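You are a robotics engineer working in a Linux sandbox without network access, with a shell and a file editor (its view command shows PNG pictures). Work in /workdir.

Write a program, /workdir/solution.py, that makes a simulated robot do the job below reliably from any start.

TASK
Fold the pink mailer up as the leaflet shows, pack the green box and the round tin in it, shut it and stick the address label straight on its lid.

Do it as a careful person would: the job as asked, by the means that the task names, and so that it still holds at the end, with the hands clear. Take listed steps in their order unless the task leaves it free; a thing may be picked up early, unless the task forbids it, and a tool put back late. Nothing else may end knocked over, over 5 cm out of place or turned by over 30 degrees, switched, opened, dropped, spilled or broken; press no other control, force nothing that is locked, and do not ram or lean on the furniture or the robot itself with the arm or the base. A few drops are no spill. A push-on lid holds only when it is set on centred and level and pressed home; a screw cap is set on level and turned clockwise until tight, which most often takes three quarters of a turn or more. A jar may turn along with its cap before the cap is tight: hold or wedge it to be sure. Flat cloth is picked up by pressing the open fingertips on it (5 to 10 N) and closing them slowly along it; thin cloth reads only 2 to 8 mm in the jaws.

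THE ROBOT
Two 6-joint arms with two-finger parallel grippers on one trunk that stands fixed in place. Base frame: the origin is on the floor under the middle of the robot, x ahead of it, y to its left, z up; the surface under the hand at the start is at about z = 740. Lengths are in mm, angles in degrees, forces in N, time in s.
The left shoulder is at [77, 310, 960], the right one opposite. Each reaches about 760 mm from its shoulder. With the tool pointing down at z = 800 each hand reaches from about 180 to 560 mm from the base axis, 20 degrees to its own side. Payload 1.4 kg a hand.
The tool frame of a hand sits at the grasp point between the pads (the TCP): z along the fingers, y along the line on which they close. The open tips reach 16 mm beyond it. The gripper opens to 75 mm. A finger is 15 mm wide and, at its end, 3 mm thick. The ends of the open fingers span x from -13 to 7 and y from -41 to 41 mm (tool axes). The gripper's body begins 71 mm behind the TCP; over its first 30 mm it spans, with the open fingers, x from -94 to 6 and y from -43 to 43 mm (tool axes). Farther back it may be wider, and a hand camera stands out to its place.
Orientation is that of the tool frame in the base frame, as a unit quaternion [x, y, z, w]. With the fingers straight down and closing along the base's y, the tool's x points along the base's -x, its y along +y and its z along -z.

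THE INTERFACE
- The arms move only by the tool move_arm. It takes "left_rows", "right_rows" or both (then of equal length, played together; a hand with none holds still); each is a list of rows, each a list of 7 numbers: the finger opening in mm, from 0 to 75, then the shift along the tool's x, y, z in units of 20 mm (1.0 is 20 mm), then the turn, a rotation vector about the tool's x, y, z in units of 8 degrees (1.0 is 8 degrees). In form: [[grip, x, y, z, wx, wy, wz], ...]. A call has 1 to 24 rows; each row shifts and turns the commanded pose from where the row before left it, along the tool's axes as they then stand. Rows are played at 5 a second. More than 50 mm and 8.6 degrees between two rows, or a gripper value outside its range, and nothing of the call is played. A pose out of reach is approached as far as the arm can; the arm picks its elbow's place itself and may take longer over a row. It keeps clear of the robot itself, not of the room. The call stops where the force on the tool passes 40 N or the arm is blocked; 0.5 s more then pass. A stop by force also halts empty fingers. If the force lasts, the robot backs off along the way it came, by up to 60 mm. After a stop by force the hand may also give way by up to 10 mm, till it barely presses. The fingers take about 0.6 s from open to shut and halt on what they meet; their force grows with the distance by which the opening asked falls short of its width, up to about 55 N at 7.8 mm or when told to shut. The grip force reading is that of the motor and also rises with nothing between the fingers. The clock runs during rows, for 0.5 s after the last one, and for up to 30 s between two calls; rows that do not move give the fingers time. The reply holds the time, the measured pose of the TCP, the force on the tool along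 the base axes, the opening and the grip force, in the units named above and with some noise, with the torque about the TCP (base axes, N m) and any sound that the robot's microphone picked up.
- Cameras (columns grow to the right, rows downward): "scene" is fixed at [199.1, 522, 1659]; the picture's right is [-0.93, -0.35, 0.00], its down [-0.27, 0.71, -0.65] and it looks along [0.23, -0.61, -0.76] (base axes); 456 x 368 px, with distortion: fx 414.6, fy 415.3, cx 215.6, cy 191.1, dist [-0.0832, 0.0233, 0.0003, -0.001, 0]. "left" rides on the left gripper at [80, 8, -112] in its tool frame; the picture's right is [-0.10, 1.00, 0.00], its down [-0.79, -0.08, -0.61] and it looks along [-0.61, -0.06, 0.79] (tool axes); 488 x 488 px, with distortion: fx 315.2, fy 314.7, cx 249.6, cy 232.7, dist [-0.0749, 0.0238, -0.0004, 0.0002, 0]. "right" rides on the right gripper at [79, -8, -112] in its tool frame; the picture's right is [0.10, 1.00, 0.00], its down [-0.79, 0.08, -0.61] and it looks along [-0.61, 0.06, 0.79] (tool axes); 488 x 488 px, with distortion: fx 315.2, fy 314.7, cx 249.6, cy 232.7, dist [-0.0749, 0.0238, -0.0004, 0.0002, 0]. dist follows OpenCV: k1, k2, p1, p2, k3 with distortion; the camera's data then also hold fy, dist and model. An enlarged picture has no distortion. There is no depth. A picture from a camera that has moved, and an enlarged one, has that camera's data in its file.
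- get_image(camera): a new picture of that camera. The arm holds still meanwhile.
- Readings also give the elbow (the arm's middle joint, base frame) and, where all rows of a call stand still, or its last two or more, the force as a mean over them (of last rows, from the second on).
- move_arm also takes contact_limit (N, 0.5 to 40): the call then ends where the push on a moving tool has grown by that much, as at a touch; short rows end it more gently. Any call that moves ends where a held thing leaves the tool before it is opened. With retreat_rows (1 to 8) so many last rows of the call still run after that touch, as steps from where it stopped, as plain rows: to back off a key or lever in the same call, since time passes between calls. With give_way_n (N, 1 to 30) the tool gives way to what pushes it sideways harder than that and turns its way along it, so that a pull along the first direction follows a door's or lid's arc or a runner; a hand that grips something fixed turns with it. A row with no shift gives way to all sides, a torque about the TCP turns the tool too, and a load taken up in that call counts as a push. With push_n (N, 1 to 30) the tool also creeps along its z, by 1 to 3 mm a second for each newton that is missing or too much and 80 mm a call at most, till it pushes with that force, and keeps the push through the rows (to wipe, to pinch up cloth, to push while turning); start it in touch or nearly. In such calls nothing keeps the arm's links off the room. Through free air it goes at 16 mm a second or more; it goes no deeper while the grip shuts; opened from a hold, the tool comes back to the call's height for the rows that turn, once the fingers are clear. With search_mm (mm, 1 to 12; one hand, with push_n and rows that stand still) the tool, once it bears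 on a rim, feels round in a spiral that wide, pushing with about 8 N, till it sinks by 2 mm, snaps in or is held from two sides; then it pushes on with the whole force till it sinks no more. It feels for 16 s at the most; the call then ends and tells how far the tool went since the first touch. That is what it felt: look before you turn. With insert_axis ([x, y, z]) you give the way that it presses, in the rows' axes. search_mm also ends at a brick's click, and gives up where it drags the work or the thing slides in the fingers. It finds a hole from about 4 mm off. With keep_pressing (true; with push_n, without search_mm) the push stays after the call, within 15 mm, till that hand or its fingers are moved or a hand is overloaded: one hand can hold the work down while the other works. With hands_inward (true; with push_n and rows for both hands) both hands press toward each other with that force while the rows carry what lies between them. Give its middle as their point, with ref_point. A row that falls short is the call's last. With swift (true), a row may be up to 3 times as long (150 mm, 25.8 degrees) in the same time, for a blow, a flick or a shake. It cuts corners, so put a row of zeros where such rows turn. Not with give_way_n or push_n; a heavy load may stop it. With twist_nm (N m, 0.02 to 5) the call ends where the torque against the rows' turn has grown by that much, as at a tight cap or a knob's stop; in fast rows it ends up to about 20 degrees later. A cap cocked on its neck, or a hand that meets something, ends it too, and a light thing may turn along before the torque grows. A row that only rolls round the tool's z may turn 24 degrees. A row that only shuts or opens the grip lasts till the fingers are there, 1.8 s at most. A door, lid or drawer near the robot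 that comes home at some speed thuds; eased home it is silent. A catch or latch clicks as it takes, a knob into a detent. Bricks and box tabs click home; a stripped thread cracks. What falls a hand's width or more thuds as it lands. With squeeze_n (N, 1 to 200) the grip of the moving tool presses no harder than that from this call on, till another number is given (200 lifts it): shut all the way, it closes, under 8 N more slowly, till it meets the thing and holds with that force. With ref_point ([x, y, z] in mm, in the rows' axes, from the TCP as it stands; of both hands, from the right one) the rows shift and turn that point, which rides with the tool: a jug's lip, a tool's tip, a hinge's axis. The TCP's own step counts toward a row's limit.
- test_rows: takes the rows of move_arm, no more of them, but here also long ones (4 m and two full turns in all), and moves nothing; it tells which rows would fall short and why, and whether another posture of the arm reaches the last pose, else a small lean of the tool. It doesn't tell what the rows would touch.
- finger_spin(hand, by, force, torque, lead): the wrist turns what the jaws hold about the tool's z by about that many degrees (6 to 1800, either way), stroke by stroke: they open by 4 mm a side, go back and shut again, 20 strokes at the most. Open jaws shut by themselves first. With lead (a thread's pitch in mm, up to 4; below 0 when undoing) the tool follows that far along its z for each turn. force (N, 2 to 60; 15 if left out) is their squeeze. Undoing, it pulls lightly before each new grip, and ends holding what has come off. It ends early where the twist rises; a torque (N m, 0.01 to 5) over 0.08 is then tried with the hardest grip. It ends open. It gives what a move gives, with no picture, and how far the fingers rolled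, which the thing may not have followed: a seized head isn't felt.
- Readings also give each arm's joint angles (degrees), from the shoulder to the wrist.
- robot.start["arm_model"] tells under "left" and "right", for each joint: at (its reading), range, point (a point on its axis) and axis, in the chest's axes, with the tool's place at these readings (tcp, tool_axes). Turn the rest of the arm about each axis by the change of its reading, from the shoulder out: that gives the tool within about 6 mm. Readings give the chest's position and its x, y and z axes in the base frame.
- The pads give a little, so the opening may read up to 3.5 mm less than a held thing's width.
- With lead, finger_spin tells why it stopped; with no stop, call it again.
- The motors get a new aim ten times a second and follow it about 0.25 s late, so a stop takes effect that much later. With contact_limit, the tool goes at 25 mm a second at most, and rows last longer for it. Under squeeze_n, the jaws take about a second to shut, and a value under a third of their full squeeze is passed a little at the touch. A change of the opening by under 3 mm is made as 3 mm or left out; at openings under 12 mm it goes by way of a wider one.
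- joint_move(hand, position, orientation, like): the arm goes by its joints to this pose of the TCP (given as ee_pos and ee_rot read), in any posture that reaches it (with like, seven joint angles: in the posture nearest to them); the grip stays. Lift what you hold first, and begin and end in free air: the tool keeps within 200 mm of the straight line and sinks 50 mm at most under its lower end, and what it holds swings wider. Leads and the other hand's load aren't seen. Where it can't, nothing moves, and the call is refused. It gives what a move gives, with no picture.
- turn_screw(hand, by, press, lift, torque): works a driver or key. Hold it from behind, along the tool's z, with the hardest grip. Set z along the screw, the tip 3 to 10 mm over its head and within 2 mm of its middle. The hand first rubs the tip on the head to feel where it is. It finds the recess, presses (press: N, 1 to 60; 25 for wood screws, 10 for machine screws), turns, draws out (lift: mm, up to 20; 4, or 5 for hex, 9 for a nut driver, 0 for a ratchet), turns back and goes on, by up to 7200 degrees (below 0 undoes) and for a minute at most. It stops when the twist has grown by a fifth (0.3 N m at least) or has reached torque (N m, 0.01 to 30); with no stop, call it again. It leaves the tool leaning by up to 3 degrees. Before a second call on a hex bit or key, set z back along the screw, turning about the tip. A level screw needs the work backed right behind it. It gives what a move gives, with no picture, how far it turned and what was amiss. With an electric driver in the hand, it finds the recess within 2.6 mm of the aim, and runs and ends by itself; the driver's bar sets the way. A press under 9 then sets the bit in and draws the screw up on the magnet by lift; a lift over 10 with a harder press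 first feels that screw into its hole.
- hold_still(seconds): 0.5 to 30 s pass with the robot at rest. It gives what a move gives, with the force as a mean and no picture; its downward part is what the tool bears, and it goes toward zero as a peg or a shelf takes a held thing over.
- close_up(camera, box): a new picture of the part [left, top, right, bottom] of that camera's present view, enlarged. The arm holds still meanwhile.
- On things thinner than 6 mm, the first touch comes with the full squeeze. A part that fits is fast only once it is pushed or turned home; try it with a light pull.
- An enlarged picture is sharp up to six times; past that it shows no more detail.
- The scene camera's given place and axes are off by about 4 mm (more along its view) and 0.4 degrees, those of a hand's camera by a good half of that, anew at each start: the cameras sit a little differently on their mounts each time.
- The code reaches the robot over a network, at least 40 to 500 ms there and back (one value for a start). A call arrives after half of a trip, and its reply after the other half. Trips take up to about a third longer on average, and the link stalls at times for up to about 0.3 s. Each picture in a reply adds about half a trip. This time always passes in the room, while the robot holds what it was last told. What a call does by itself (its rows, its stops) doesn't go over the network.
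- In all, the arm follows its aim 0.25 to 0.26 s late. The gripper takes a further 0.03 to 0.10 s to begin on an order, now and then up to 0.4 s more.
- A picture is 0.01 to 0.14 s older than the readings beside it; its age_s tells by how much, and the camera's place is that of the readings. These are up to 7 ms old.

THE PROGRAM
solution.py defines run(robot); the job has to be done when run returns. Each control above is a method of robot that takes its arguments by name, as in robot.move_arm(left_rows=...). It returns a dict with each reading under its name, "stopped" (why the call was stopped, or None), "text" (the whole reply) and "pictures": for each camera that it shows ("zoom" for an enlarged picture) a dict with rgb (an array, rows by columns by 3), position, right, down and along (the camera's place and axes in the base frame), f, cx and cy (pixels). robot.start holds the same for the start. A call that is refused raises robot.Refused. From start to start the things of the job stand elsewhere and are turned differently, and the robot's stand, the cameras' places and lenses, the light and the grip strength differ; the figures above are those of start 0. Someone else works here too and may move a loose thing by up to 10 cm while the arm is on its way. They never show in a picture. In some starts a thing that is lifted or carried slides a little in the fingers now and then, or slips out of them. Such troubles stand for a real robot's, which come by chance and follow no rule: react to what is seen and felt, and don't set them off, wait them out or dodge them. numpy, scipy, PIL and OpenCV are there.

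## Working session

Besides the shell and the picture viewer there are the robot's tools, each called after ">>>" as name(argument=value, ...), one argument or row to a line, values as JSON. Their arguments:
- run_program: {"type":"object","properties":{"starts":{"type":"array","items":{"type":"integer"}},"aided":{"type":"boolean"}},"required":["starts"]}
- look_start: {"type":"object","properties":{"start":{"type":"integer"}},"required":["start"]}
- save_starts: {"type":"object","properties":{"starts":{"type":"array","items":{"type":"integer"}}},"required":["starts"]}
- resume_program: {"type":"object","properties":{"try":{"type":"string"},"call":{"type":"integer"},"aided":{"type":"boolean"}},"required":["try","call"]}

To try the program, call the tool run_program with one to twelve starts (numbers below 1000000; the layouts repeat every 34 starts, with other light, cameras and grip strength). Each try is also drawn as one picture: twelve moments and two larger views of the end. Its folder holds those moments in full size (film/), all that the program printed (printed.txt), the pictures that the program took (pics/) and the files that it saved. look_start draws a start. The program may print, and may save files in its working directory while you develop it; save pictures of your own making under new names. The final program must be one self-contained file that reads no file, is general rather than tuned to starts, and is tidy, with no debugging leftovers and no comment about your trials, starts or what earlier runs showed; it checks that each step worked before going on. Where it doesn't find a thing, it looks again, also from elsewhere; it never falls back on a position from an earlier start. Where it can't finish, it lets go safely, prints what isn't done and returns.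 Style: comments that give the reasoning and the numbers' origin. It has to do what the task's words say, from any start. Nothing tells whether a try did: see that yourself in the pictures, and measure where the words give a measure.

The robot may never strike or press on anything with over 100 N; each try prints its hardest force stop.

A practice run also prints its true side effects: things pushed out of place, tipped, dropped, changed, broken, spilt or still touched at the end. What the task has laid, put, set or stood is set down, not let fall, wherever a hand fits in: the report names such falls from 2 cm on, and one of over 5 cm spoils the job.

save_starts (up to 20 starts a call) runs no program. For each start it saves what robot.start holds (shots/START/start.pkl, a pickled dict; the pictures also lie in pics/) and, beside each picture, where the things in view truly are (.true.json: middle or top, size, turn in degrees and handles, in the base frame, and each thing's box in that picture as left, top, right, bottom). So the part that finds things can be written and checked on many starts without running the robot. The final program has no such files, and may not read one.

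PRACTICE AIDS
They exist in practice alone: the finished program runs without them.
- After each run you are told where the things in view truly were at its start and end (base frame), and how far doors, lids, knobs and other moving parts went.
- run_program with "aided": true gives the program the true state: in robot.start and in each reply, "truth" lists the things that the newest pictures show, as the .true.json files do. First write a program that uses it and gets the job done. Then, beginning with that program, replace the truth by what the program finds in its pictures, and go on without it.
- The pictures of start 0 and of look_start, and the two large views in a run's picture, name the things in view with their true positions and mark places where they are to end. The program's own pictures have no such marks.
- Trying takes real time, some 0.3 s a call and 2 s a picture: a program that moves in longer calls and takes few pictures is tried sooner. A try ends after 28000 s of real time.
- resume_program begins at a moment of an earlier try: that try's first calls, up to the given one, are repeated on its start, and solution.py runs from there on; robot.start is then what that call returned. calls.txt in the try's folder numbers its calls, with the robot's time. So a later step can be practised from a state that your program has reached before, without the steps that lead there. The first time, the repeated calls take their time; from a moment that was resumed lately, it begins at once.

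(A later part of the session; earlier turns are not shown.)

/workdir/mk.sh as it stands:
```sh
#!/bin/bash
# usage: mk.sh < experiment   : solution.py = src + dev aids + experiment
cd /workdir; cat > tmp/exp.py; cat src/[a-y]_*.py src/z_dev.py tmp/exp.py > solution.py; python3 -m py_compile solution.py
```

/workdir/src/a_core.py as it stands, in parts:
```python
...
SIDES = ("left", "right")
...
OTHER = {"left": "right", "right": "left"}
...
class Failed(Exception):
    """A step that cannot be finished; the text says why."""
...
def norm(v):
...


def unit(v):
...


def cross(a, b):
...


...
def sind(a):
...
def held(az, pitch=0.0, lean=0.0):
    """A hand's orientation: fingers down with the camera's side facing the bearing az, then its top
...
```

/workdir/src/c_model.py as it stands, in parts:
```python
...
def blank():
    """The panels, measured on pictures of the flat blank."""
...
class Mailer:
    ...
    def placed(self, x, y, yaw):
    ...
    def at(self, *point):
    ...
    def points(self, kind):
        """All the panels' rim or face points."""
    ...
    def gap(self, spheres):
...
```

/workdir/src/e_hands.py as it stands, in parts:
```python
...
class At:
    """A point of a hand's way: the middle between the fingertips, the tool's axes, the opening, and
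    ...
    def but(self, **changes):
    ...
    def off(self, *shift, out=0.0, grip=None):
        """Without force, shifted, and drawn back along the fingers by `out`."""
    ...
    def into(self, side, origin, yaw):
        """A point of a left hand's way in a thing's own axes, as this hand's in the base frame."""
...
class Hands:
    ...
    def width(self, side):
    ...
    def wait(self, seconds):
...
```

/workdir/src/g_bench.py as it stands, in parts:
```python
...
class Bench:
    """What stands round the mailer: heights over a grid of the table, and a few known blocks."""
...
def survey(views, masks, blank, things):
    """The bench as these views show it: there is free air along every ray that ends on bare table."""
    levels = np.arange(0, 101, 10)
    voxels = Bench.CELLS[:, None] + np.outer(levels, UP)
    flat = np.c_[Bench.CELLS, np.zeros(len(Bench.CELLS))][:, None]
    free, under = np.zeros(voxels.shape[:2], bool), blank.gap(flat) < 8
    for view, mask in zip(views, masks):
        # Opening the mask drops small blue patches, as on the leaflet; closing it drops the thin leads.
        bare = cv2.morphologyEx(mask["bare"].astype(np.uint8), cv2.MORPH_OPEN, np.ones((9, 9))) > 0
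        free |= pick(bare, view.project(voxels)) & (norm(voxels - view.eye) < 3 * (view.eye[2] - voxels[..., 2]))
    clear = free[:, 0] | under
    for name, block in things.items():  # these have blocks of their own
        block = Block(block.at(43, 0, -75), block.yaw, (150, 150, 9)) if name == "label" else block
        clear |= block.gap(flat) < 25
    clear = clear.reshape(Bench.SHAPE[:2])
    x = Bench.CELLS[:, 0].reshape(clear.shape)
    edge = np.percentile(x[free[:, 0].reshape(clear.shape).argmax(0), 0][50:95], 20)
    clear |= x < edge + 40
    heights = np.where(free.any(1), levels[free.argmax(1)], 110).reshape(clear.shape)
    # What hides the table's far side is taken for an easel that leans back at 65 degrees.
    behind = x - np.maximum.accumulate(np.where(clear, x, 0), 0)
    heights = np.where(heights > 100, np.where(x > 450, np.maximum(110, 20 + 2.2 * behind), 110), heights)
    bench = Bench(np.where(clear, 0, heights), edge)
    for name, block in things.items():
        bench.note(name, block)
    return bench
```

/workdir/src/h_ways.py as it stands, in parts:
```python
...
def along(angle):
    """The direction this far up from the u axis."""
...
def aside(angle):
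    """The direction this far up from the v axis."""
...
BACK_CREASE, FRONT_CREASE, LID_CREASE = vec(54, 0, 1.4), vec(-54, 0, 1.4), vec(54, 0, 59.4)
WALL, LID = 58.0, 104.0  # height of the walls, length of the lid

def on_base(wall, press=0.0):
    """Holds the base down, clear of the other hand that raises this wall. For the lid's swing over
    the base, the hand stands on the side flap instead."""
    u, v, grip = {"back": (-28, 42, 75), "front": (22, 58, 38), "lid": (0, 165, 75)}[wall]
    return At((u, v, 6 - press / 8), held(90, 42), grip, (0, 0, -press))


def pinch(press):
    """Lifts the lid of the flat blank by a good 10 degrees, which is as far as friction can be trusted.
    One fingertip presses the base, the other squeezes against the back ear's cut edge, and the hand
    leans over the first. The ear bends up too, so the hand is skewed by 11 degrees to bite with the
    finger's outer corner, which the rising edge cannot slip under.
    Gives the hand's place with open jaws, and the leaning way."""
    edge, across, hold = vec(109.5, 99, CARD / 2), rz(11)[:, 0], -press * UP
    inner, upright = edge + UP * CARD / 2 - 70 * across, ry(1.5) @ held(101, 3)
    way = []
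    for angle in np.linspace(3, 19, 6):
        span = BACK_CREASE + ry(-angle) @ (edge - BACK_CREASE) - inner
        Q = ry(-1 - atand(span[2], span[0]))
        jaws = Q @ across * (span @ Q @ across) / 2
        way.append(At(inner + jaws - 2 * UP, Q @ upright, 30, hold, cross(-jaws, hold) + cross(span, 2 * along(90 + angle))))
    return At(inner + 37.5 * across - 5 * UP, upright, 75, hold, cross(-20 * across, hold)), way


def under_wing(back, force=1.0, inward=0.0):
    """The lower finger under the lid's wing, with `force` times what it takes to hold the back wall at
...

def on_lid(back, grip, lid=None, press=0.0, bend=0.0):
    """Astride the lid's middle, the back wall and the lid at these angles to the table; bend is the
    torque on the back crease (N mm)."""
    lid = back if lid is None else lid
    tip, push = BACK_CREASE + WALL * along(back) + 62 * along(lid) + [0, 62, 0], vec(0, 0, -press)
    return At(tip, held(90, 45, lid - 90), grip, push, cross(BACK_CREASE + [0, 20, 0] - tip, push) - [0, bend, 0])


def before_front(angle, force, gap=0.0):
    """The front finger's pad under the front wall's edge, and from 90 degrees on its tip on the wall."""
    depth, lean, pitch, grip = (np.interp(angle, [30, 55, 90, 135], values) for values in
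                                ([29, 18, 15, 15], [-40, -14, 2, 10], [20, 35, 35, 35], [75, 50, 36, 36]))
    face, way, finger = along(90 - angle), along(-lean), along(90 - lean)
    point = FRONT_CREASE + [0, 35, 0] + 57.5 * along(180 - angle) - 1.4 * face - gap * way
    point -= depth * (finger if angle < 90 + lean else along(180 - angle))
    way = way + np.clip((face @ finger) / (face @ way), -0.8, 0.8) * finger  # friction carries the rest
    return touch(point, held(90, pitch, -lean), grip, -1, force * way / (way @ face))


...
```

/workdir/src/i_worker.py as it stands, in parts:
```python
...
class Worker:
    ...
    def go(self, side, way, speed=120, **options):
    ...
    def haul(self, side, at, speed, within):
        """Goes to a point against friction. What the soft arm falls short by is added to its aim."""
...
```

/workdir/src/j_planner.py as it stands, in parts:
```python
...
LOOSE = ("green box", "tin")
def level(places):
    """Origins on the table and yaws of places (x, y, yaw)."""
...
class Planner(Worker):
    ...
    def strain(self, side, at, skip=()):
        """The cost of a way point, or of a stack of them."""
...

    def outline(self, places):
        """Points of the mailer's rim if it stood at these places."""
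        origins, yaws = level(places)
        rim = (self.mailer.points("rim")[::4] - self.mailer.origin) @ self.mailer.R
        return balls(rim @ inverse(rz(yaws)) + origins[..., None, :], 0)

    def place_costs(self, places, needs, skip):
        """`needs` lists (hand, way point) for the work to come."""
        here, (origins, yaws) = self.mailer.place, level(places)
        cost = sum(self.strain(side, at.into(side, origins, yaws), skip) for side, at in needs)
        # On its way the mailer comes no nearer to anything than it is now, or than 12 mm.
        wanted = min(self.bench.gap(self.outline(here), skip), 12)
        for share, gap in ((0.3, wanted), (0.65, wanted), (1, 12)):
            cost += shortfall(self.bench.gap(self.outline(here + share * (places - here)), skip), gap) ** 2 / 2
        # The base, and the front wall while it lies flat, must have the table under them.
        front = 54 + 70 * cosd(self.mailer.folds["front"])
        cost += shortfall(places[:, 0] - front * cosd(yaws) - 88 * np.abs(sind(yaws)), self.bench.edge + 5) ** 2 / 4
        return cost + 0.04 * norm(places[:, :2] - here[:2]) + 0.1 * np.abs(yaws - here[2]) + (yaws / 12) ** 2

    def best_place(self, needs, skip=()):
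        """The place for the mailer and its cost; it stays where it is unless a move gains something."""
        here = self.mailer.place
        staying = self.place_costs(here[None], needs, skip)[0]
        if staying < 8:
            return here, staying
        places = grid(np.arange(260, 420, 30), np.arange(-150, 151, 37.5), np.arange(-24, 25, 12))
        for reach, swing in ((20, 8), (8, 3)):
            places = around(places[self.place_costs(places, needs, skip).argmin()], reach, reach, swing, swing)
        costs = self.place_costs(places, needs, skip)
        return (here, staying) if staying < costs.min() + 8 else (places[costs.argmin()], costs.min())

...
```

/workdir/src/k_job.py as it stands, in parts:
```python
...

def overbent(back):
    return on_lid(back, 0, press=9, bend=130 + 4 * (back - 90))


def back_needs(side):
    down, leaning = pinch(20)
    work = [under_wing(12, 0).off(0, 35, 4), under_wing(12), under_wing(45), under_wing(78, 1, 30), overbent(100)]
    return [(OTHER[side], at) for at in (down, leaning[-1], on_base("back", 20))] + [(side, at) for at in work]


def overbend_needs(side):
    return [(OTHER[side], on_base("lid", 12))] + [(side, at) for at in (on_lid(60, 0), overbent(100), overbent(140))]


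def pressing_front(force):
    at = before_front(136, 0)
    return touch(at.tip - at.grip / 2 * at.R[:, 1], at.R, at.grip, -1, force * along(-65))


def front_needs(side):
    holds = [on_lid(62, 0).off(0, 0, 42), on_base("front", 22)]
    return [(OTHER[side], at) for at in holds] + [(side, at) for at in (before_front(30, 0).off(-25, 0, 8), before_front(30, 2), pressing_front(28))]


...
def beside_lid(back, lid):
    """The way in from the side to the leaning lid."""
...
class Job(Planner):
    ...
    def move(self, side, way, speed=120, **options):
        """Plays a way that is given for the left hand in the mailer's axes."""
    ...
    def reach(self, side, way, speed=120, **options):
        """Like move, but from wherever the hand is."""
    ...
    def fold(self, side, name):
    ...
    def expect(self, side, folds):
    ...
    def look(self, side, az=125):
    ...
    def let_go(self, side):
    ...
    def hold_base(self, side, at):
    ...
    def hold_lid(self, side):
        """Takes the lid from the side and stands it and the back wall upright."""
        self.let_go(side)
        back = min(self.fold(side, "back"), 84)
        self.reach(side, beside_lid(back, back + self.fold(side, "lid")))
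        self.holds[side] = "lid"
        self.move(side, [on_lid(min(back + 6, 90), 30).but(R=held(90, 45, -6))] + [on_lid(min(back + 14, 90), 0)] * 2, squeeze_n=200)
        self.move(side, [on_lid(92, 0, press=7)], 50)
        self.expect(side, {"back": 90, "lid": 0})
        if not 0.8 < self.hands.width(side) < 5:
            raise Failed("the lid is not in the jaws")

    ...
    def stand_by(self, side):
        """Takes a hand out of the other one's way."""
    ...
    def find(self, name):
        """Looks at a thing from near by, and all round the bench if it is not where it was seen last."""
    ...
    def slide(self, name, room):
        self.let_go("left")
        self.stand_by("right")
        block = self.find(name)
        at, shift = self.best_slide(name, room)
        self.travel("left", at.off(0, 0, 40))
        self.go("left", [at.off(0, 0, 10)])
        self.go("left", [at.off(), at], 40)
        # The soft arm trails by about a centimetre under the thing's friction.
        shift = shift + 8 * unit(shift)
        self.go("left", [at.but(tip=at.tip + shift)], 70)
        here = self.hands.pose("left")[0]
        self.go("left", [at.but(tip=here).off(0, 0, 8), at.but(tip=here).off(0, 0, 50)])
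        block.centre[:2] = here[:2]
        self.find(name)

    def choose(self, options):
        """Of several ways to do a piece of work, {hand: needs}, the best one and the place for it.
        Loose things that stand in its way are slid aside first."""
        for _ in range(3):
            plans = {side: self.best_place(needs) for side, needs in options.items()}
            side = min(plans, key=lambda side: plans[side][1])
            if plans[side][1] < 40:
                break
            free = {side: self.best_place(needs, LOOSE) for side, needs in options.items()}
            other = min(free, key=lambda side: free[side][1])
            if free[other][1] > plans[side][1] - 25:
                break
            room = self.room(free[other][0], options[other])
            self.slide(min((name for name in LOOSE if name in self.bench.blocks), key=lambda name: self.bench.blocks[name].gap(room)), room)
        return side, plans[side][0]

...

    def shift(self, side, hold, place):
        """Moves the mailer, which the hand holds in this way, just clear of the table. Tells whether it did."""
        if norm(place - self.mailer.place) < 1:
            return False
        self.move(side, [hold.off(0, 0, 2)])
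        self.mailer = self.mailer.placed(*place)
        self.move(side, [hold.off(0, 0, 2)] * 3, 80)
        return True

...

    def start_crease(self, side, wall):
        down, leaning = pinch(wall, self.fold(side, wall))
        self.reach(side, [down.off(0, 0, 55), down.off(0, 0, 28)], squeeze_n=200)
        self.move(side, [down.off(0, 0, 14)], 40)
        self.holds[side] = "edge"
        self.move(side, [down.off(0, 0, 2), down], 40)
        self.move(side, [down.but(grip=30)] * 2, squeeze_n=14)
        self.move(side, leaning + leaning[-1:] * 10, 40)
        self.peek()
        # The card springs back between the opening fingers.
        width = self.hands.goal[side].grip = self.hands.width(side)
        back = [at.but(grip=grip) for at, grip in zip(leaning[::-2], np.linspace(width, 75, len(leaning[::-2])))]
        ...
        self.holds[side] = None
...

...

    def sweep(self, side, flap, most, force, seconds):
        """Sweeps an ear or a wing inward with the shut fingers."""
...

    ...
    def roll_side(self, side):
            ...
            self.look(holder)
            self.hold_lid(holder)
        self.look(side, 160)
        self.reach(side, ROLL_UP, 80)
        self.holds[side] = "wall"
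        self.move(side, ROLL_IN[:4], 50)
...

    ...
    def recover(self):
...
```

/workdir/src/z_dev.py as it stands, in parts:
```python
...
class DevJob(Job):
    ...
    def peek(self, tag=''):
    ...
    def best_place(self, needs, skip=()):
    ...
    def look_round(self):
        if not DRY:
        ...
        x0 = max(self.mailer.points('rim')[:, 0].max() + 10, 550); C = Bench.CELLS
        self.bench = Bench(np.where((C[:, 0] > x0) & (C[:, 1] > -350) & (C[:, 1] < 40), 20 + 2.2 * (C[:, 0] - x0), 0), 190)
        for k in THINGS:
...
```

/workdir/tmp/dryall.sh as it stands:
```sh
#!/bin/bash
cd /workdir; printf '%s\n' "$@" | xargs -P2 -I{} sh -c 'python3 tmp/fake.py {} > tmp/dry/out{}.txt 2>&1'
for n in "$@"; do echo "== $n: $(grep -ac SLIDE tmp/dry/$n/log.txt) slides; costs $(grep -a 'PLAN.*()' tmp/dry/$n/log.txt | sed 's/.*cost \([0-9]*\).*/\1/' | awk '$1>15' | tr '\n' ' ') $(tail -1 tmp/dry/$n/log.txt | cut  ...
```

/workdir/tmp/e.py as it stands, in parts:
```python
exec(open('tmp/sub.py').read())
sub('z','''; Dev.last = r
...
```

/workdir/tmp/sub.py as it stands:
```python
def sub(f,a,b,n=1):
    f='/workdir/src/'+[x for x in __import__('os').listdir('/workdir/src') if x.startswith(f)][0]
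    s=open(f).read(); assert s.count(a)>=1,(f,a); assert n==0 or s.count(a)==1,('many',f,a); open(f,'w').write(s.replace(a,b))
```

```bash
cd /workdir; cat > tmp/p1.py <<'EOF'
exec(open('tmp/sub.py').read())
def between(f,a,b,new):
    f='/workdir/src/'+[x for x in __import__('os').listdir('/workdir/src') if x.startswith(f)][0]
    s=open(f).read(); i=s.index(a); k=s.index(b,i); open(f,'w').write(s[:i]+new+s[k:])
between('h','def on_base(','def pinch(','''def on_base(wall, press=0.0):
    """Holds the base down, clear of the other hand that raises this wall. While the lid swings over
    the base, the hand stands on the side flap instead."""
    u, v, az, pitch, grip = {"back": (5, 55, 90, 15, 50), "front": (22, 58, 90, 42, 38), "lid": (-15, 178, 180, 10, 40)}[wall]
    return At((u, v, 6 - press / 8), held(az, pitch), grip, (0, 0, -press))


''')
between('h','def on_lid(','def before_front(','''def on_lid(back, grip, lid=None, press=0.0, bend=0.0):
    """Astride the lid's middle, the back wall and the lid at these angles to the table. The hand presses
    down the wall and bends its foot (N mm); it does both at the lid's crease, which so stays straight."""
    lid, crease = back if lid is None else lid, BACK_CREASE + WALL * along(back) + [0, 20, 0]
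    tip, push = crease + 62 * along(lid) + [0, 42, 0], bend / WALL * along(back + 90) - press * along(back)
    return At(tip, held(90, 45, lid - 90), grip, push, cross(crease - tip, push))


''')
between('k','def overbent(','def pressing_front(','''def overbent(back):
    return on_lid(back, 0, press=4, bend=np.interp(back, [70, 140], [180, 320]))


def back_needs(side, back):
    down, leaning = pinch(20)
    holds = [on_base("back", 16)] + ([down, leaning[-1]] if back < 10 else [])
    work = [under_wing(max(back, 12), 0).off(0, 32, 2), under_wing(max(back, 12)), under_wing(max(back, 45)), under_wing(76, 1, 30)]
    return [(OTHER[side], at) for at in holds] + [(side, at) for at in work]


def overbend_needs(side):
    return [(OTHER[side], on_base("lid", 12))] + [(side, at) for at in (on_lid(78, 0), overbent(100), overbent(140))]


''')
sub('k','''holds = [on_lid(62, 0).off(0, 0, 42), on_base("front", 22)]
    return [(OTHER[side], at) for at in holds] + [(side, at) for at in (before_front(30, 0).off(-25, 0, 8), before_front(30, 2), pressing_front(28))]''',
'''holds = [on_lid(62, 0).off(0, 0, 36), on_lid(62, 0), on_base("front", 22)]
    work = [before_front(30, 0).off(-28, 0, 0, out=out) for out in (50, 0)] + [pressing_front(28)]
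    return [(OTHER[side], at) for at in holds] + [(side, at) for at in work]''')
sub('k','''        """Takes the lid from the side and stands it and the back wall upright."""''','''        """Takes the lid from the side, and draws it nearly upright."""''')
sub('k','''        self.move(side, [on_lid(92, 0, press=7)], 50)
        self.expect(side, {"back": 90, "lid": 0})
        if not''','''        if not''')
sub('k','''            self.hold_lid(holder)
        self.look(side, 160)''','''            self.hold_lid(holder)
            self.move(holder, [on_lid(92, 0, press=7)], 50)
            self.expect(side, {"back": 90, "lid": 0})
        self.look(side, 160)''')
between('k','    def choose(','    def shift(','''    def choose(self, options, first=None):
        """Of several ways to do a piece of work, {hand: needs}, the best one and the place for it;
        `first` tells what each needs where the mailer is now. Loose things in the way are slid aside."""
        def best(skip):
            plans = [(side, *self.best_place(needs, skip)) for side, needs in options.items()]
            return min([(cost + self.cost_here(first[side] if first else [], skip), side, place) for side, place, cost in plans])

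        for _ in range(3):
            cost, side, place = best(())
            if cost < 40:
                break
            freed, other, there = best(LOOSE)
            if freed > cost - 25:
                break
            room = self.room(there, options[other])
            self.slide(min((name for name in LOOSE if name in self.bench.blocks), key=lambda name: self.bench.blocks[name].gap(room)), room)
        return side, place

    def lay_out(self):
        """Gives the hand that is to lift the lid. If neither can where the blank lies, it is dragged.
        The fingertips slip on it by about a third of the way, so that may take several goes."""
        for _ in range(4):
            options = {side: back_needs(side, self.fold(side, "back")) for side in SIDES}
            cost, side = min((self.cost_here(needs), side) for side, needs in options.items())
            if cost < 45:
                break
            hold = on_base("back", 10)
            side, place = self.choose(options, {side: [(OTHER[side], hold)] for side in SIDES})
            if norm(place - self.mailer.place) > 1:
                holder = OTHER[side]
                self.stand_by(side)
                self.hold_base(holder, hold)
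                start, goal = self.at(holder, hold), hold.into(holder, *level(place))
                drag = 4 * unit(goal.tip - start.tip)
                self.go(holder, [start.but(push=start.push + drag)])
                self.haul(holder, goal.but(push=goal.push + drag), 60, 5)
                self.mailer = self.mailer.placed(*(0.7 * place + 0.3 * self.mailer.place))
                self.let_go(holder)
                self.look(holder)
        return side

''')
between('k','    def start_crease(','    def sweep(','''    def lift_lid(self, side):
        """One hand gets a finger under the lid's wing, raises lid and back wall, and takes hold of the lid."""
        holder, start = OTHER[side], min(max(self.fold(side, "back"), 12), 70)
        under = under_wing(start, 0)
        self.reach(side, [under.off(0, 40, 50), under.off(0, 32, 2)])
        if self.fold(side, "back") < 10:
            down, leaning = pinch(20)
            self.reach(holder, [down.off(0, 0, 55), down.off(0, 0, 28)], squeeze_n=200)
            self.move(holder, [down.off(0, 0, 14)], 40)
            self.holds[holder] = "edge"
            self.move(holder, [down.off(0, 0, 2), down], 40)
            self.move(holder, [down.but(grip=30)] * 2, squeeze_n=7)
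            self.move(holder, leaning, 40)
            self.peek()
        self.holds[side] = "lid"
        self.move(side, [under.off(0, 14, 0), under, under_wing(start + 2, 0)], 60)
        if self.holds[holder]:
            self.move(holder, [leaning[-1].but(grip=75)] * 2, squeeze_n=200)
        self.peek()
        self.hold_base(holder, on_base("back", 16))
        self.peek()
        self.move(side, [under_wing(back) for back in np.r_[np.arange(start + 2, 76, 4), 76]], 60)
        self.peek()
        inside = under_wing(76, 1, 30)
        self.haul(side, self.at(side, inside.but(push=inside.push - [0, 2, 0])), 60, 6)
        self.peek()
        self.move(side, [on_lid(77, 20, 85, bend=110).off(-10, 0, 0)] + [on_lid(78, 0, 84, bend=110)] * 4, 60)
        if not 0.8 < self.hands.width(side) < 5:
            raise Failed("the lid is not in the jaws")

    def raise_back(self):
        side = self.lay_out()
        holder = OTHER[side]
        self.let_go(holder)
        self.look(holder, 110)
        self.lift_lid(side)
        self.move(side, [overbent(82)] * 5 + [on_lid(70, 0, 78)], 60)
        self.peek()
        self.expect(side, {"back": 66, "lid": 12})
        self.stand_by(holder)
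        place = self.choose({side: overbend_needs(side)})[1]
        if not self.holds[side]:
            return
        self.shift(side, on_lid(66, 0, 78), place)
        self.look(holder)
        self.hold_base(holder, on_base("lid", 12))
        self.move(side, [overbent(back) for back in range(70, 141, 10)], 80)
        self.hands.wait(12)
        self.peek()
        self.move(side, [on_lid(back, 0, press=2, bend=4 * (back - 70)) for back in (125, 110, 95, 80)] + [on_lid(76, 0, 78), on_lid(74, 50, 76)], 80)
        self.let_go(side)
        self.let_go(holder)
        self.expect(side, {"back": 68, "lid": 0})
        self.look(side, 110)

    def raise_front(self):
        back, lid, front = (self.mailer.folds[name] for name in ("back", "lid", "front"))
        side, place = self.choose({side: front_needs(side) for side in SIDES},
                                  {side: [(OTHER[side], at) for at in beside_lid(back, back + lid)] for side in SIDES})
        holder, start = OTHER[side], max(front, 30)
        self.stand_by(side)
        self.hold_lid(holder)
        # Lifted by its lid, the mailer sags by some 5 degrees; a finger then fits under the front wall.
        level_hold = on_lid(back - 3, 0, back + lid - 6)
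        lifted = level_hold.off(0, 0, max(36 - 57.5 * sind(front), 3))
        self.move(holder, [on_lid(82, 0).off(0, 0, 15)], 80)
        self.mailer = self.mailer.placed(*place)
        self.move(holder, [lifted] * 2, 80)
        self.peek()
        clear = before_front(start, 0).off(-np.interp(start, [30, 55], [28, 7]), 0, 0)
        self.reach(side, [clear.off(out=50), clear, before_front(start, 0, 1)], 80)
        self.holds[side] = "edge"
        self.move(holder, [level_hold, level_hold.but(grip=50)], 60)
        self.peek()
        self.hold_base(holder, on_base("front", 22))
        self.peek()

        def against(angle):
            return before_front(angle, np.interp(angle, [30, 50, 90, 135], [2.5, 4, 5, 6]))

        self.move(side, [against(angle) for angle in np.arange(start, 134, 5)] + [against(136)], 60)
        self.peek()
        self.move(side, [pressing_front(force) for force in (12, 20, 28, 28)])
        self.hands.wait(10)
        self.peek()
        leaving = [before_front(angle, 0) for angle in (95, 80, 70)]
        self.move(side, [against(angle) for angle in (136, 125, 110)] + leaving + [leaving[-1].off(0, 0, 50)], 60)
        self.holds[side] = None
        self.expect(side, {"front": 85})
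        self.let_go(holder)
        self.look(side, 150)

''')
sub('k','''        self.let_go("left")
        self.stand_by("right")
        block = self.find(name)
        at, shift''','''        if any(self.holds.values()):
            self.recover()
        self.stand_by("right")
        block = self.find(name)
        at, shift''')
sub('j','''    def outline(self''','''    def cost_here(self, needs, skip=()):
        return sum(self.strain(side, at.into(side, self.mailer.origin, self.mailer.yaw), skip) for side, at in needs)

    def outline(self''')
sub('g','''    bench = Bench(np.where(clear, 0, heights), edge)''','''    # The stand's plate may hide the table's near part; it reaches at least as far as the blank does.
    bench = Bench(np.where(clear, 0, heights), min(edge, blank.points("rim")[:, 0].min()))''')
sub('z',"0), 190)","0), min(190, self.mailer.points('rim')[:, 0].min()))")
EOF
python3 tmp/p1.py; cat >> tmp/sub.py <<'EOF'
def between(f,a,b,new):
    f='/workdir/src/'+[x for x in __import__('os').listdir('/workdir/src') if x.startswith(f)][0]
    s=open(f).read(); i=s.index(a); k=s.index(b,i); open(f,'w').write(s[:i]+new+s[k:])
EOF
echo "def run(robot): dev_run(robot, upto=2, extra=True, tries=2)" | ./mk.sh; tmp/dryall.sh 5 14 9 17 22 26 31 12 28 32
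```

```text
== 5: 0 slides; costs 51  #62 140.8 ===== END @62 cpu 2
== 14: 0 slides; costs 27  #62 141.8 ===== END @62 cpu 2
== 9: 0 slides; costs 16 50  #73 157.0 ===== END @73 cpu 3
== 17: 0 slides; costs  #72 156.8 ===== END @72 cpu 3
== 22: 0 slides; costs  #62 141.2 ===== END @62 cpu 2
== 26: 0 slides; costs  #85 176.0 ===== END @85 cpu 4
== 31: 0 slides; costs 30 77  #62 143.4 ===== END @62 cpu 2
== 12: 0 slides; costs 16 33  #74 161.0 ===== END @74 cpu 3
== 28: 0 slides; costs  #62 140.8 ===== END @62 cpu 2
== 32: 1 slides; costs 69  #57 119.6 ===== END @57 cpu 3
```

```bash
cd /workdir; python3 - <<'EOF'
exec(open('tmp/sub.py').read())
sub('j','''        return cost + 0.04 * norm(places[:, :2] - here[:2]) + 0.1 * np.abs(yaws - here[2]) + (yaws / 12) ** 2''','''        # The flat blank can only be dragged, which hardly turns it.
        cost += (3 if self.mailer.folds["back"] < 30 else 0.1) * np.abs(yaws - here[2])
        return cost + 0.04 * norm(places[:, :2] - here[:2]) + (yaws / 12) ** 2''')
sub('j','''np.arange(-24, 25, 12))
''','''np.r_[-24:25:12, here[2]])
''')
EOF
echo "def run(robot): dev_run(robot, upto=2, extra=True, tries=1)" | ./mk.sh; tmp/dryall.sh 17 26 12 6; grep -a PLAN tmp/dry/{17,26,12}/log.txt | cut -c1-120 | head -24
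```

```text
== 17: 0 slides; costs 29 27  #85 178.2 ===== END @85 cpu 4
== 26: 0 slides; costs 74 73  #85 179.6 ===== END @85 cpu 4
== 12: 0 slides; costs 34 33  #73 158.2 ===== END @73 cpu 3
== 6: 0 slides; costs  #62 142.2 ===== END @62 cpu 2
tmp/dry/17/log.txt:   PLAN [341.  26. -20.] -> [340.  28. -11.] cost 29 () 0.4s
tmp/dry/17/log.txt:   PLAN [341.  26. -20.] -> [342.  124.5 -20. ] cost 7 () 0.4s
tmp/dry/17/log.txt:   PLAN [341.7  94.9 -20. ] -> [338.   49.5 -12. ] cost 27 () 0.4s
tmp/dry/17/log.txt:   PLAN [341.7  94.9 -20. ] -> [342.  124.5 -20. ] cost 4 () 0.4s
tmp/dry/17/log.txt:   PLAN [341.9 115.6 -20. ] -> [372.  112.5  -7. ] cost 3 () 0.3s
tmp/dry/17/log.txt:   PLAN [372.  112.5  -7. ] -> [400.   0. -13.] cost 6 () 0.3s
tmp/dry/17/log.txt:   PLAN [372.  112.5  -7. ] -> [388.  112.5  21. ] cost 7 () 0.3s
tmp/dry/26/log.txt:   PLAN [415.  54.  38.] -> [350.  12.  38.] cost 13 () 0.3s
tmp/dry/26/log.txt:   PLAN [415.  54.  38.] -> [342.  67.  15.] cost 74 () 0.4s
tmp/dry/26/log.txt:   PLAN [369.5  24.6  38. ] -> [350.  12.  38.] cost 11 () 0.4s
tmp/dry/26/log.txt:   PLAN [369.5  24.6  38. ] -> [342.  67.  15.] cost 73 () 0.4s
tmp/dry/26/log.txt:   PLAN [355.8  15.8  38. ] -> [380.  -8.   9.] cost 5 () 0.2s
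tmp/dry/26/log.txt:   PLAN [380.  -8.   9.] -> [400.  -8. -13.] cost 4 () 0.3s
tmp/dry/26/log.txt:   PLAN [380.  -8.   9.] -> [400.  -8.  13.] cost 2 () 0.3s
tmp/dry/12/log.txt:   PLAN [287. 158. -14.] -> [302.  104.5 -12. ] cost 10 () 0.4s
tmp/dry/12/log.txt:   PLAN [287. 158. -14.] -> [290. 170.  -3.] cost 34 () 0.3s
tmp/dry/12/log.txt:   PLAN [297.5 120.5 -12.6] -> [372.   29.5 -12. ] cost 14 () 0.3s
tmp/dry/12/log.txt:   PLAN [372.   29.5 -12. ] -> [388.  20. -29.] cost 8 () 0.3s
tmp/dry/12/log.txt:   PLAN [372.   29.5 -12. ] -> [368. 138.  29.] cost 33 () 0.3s
```

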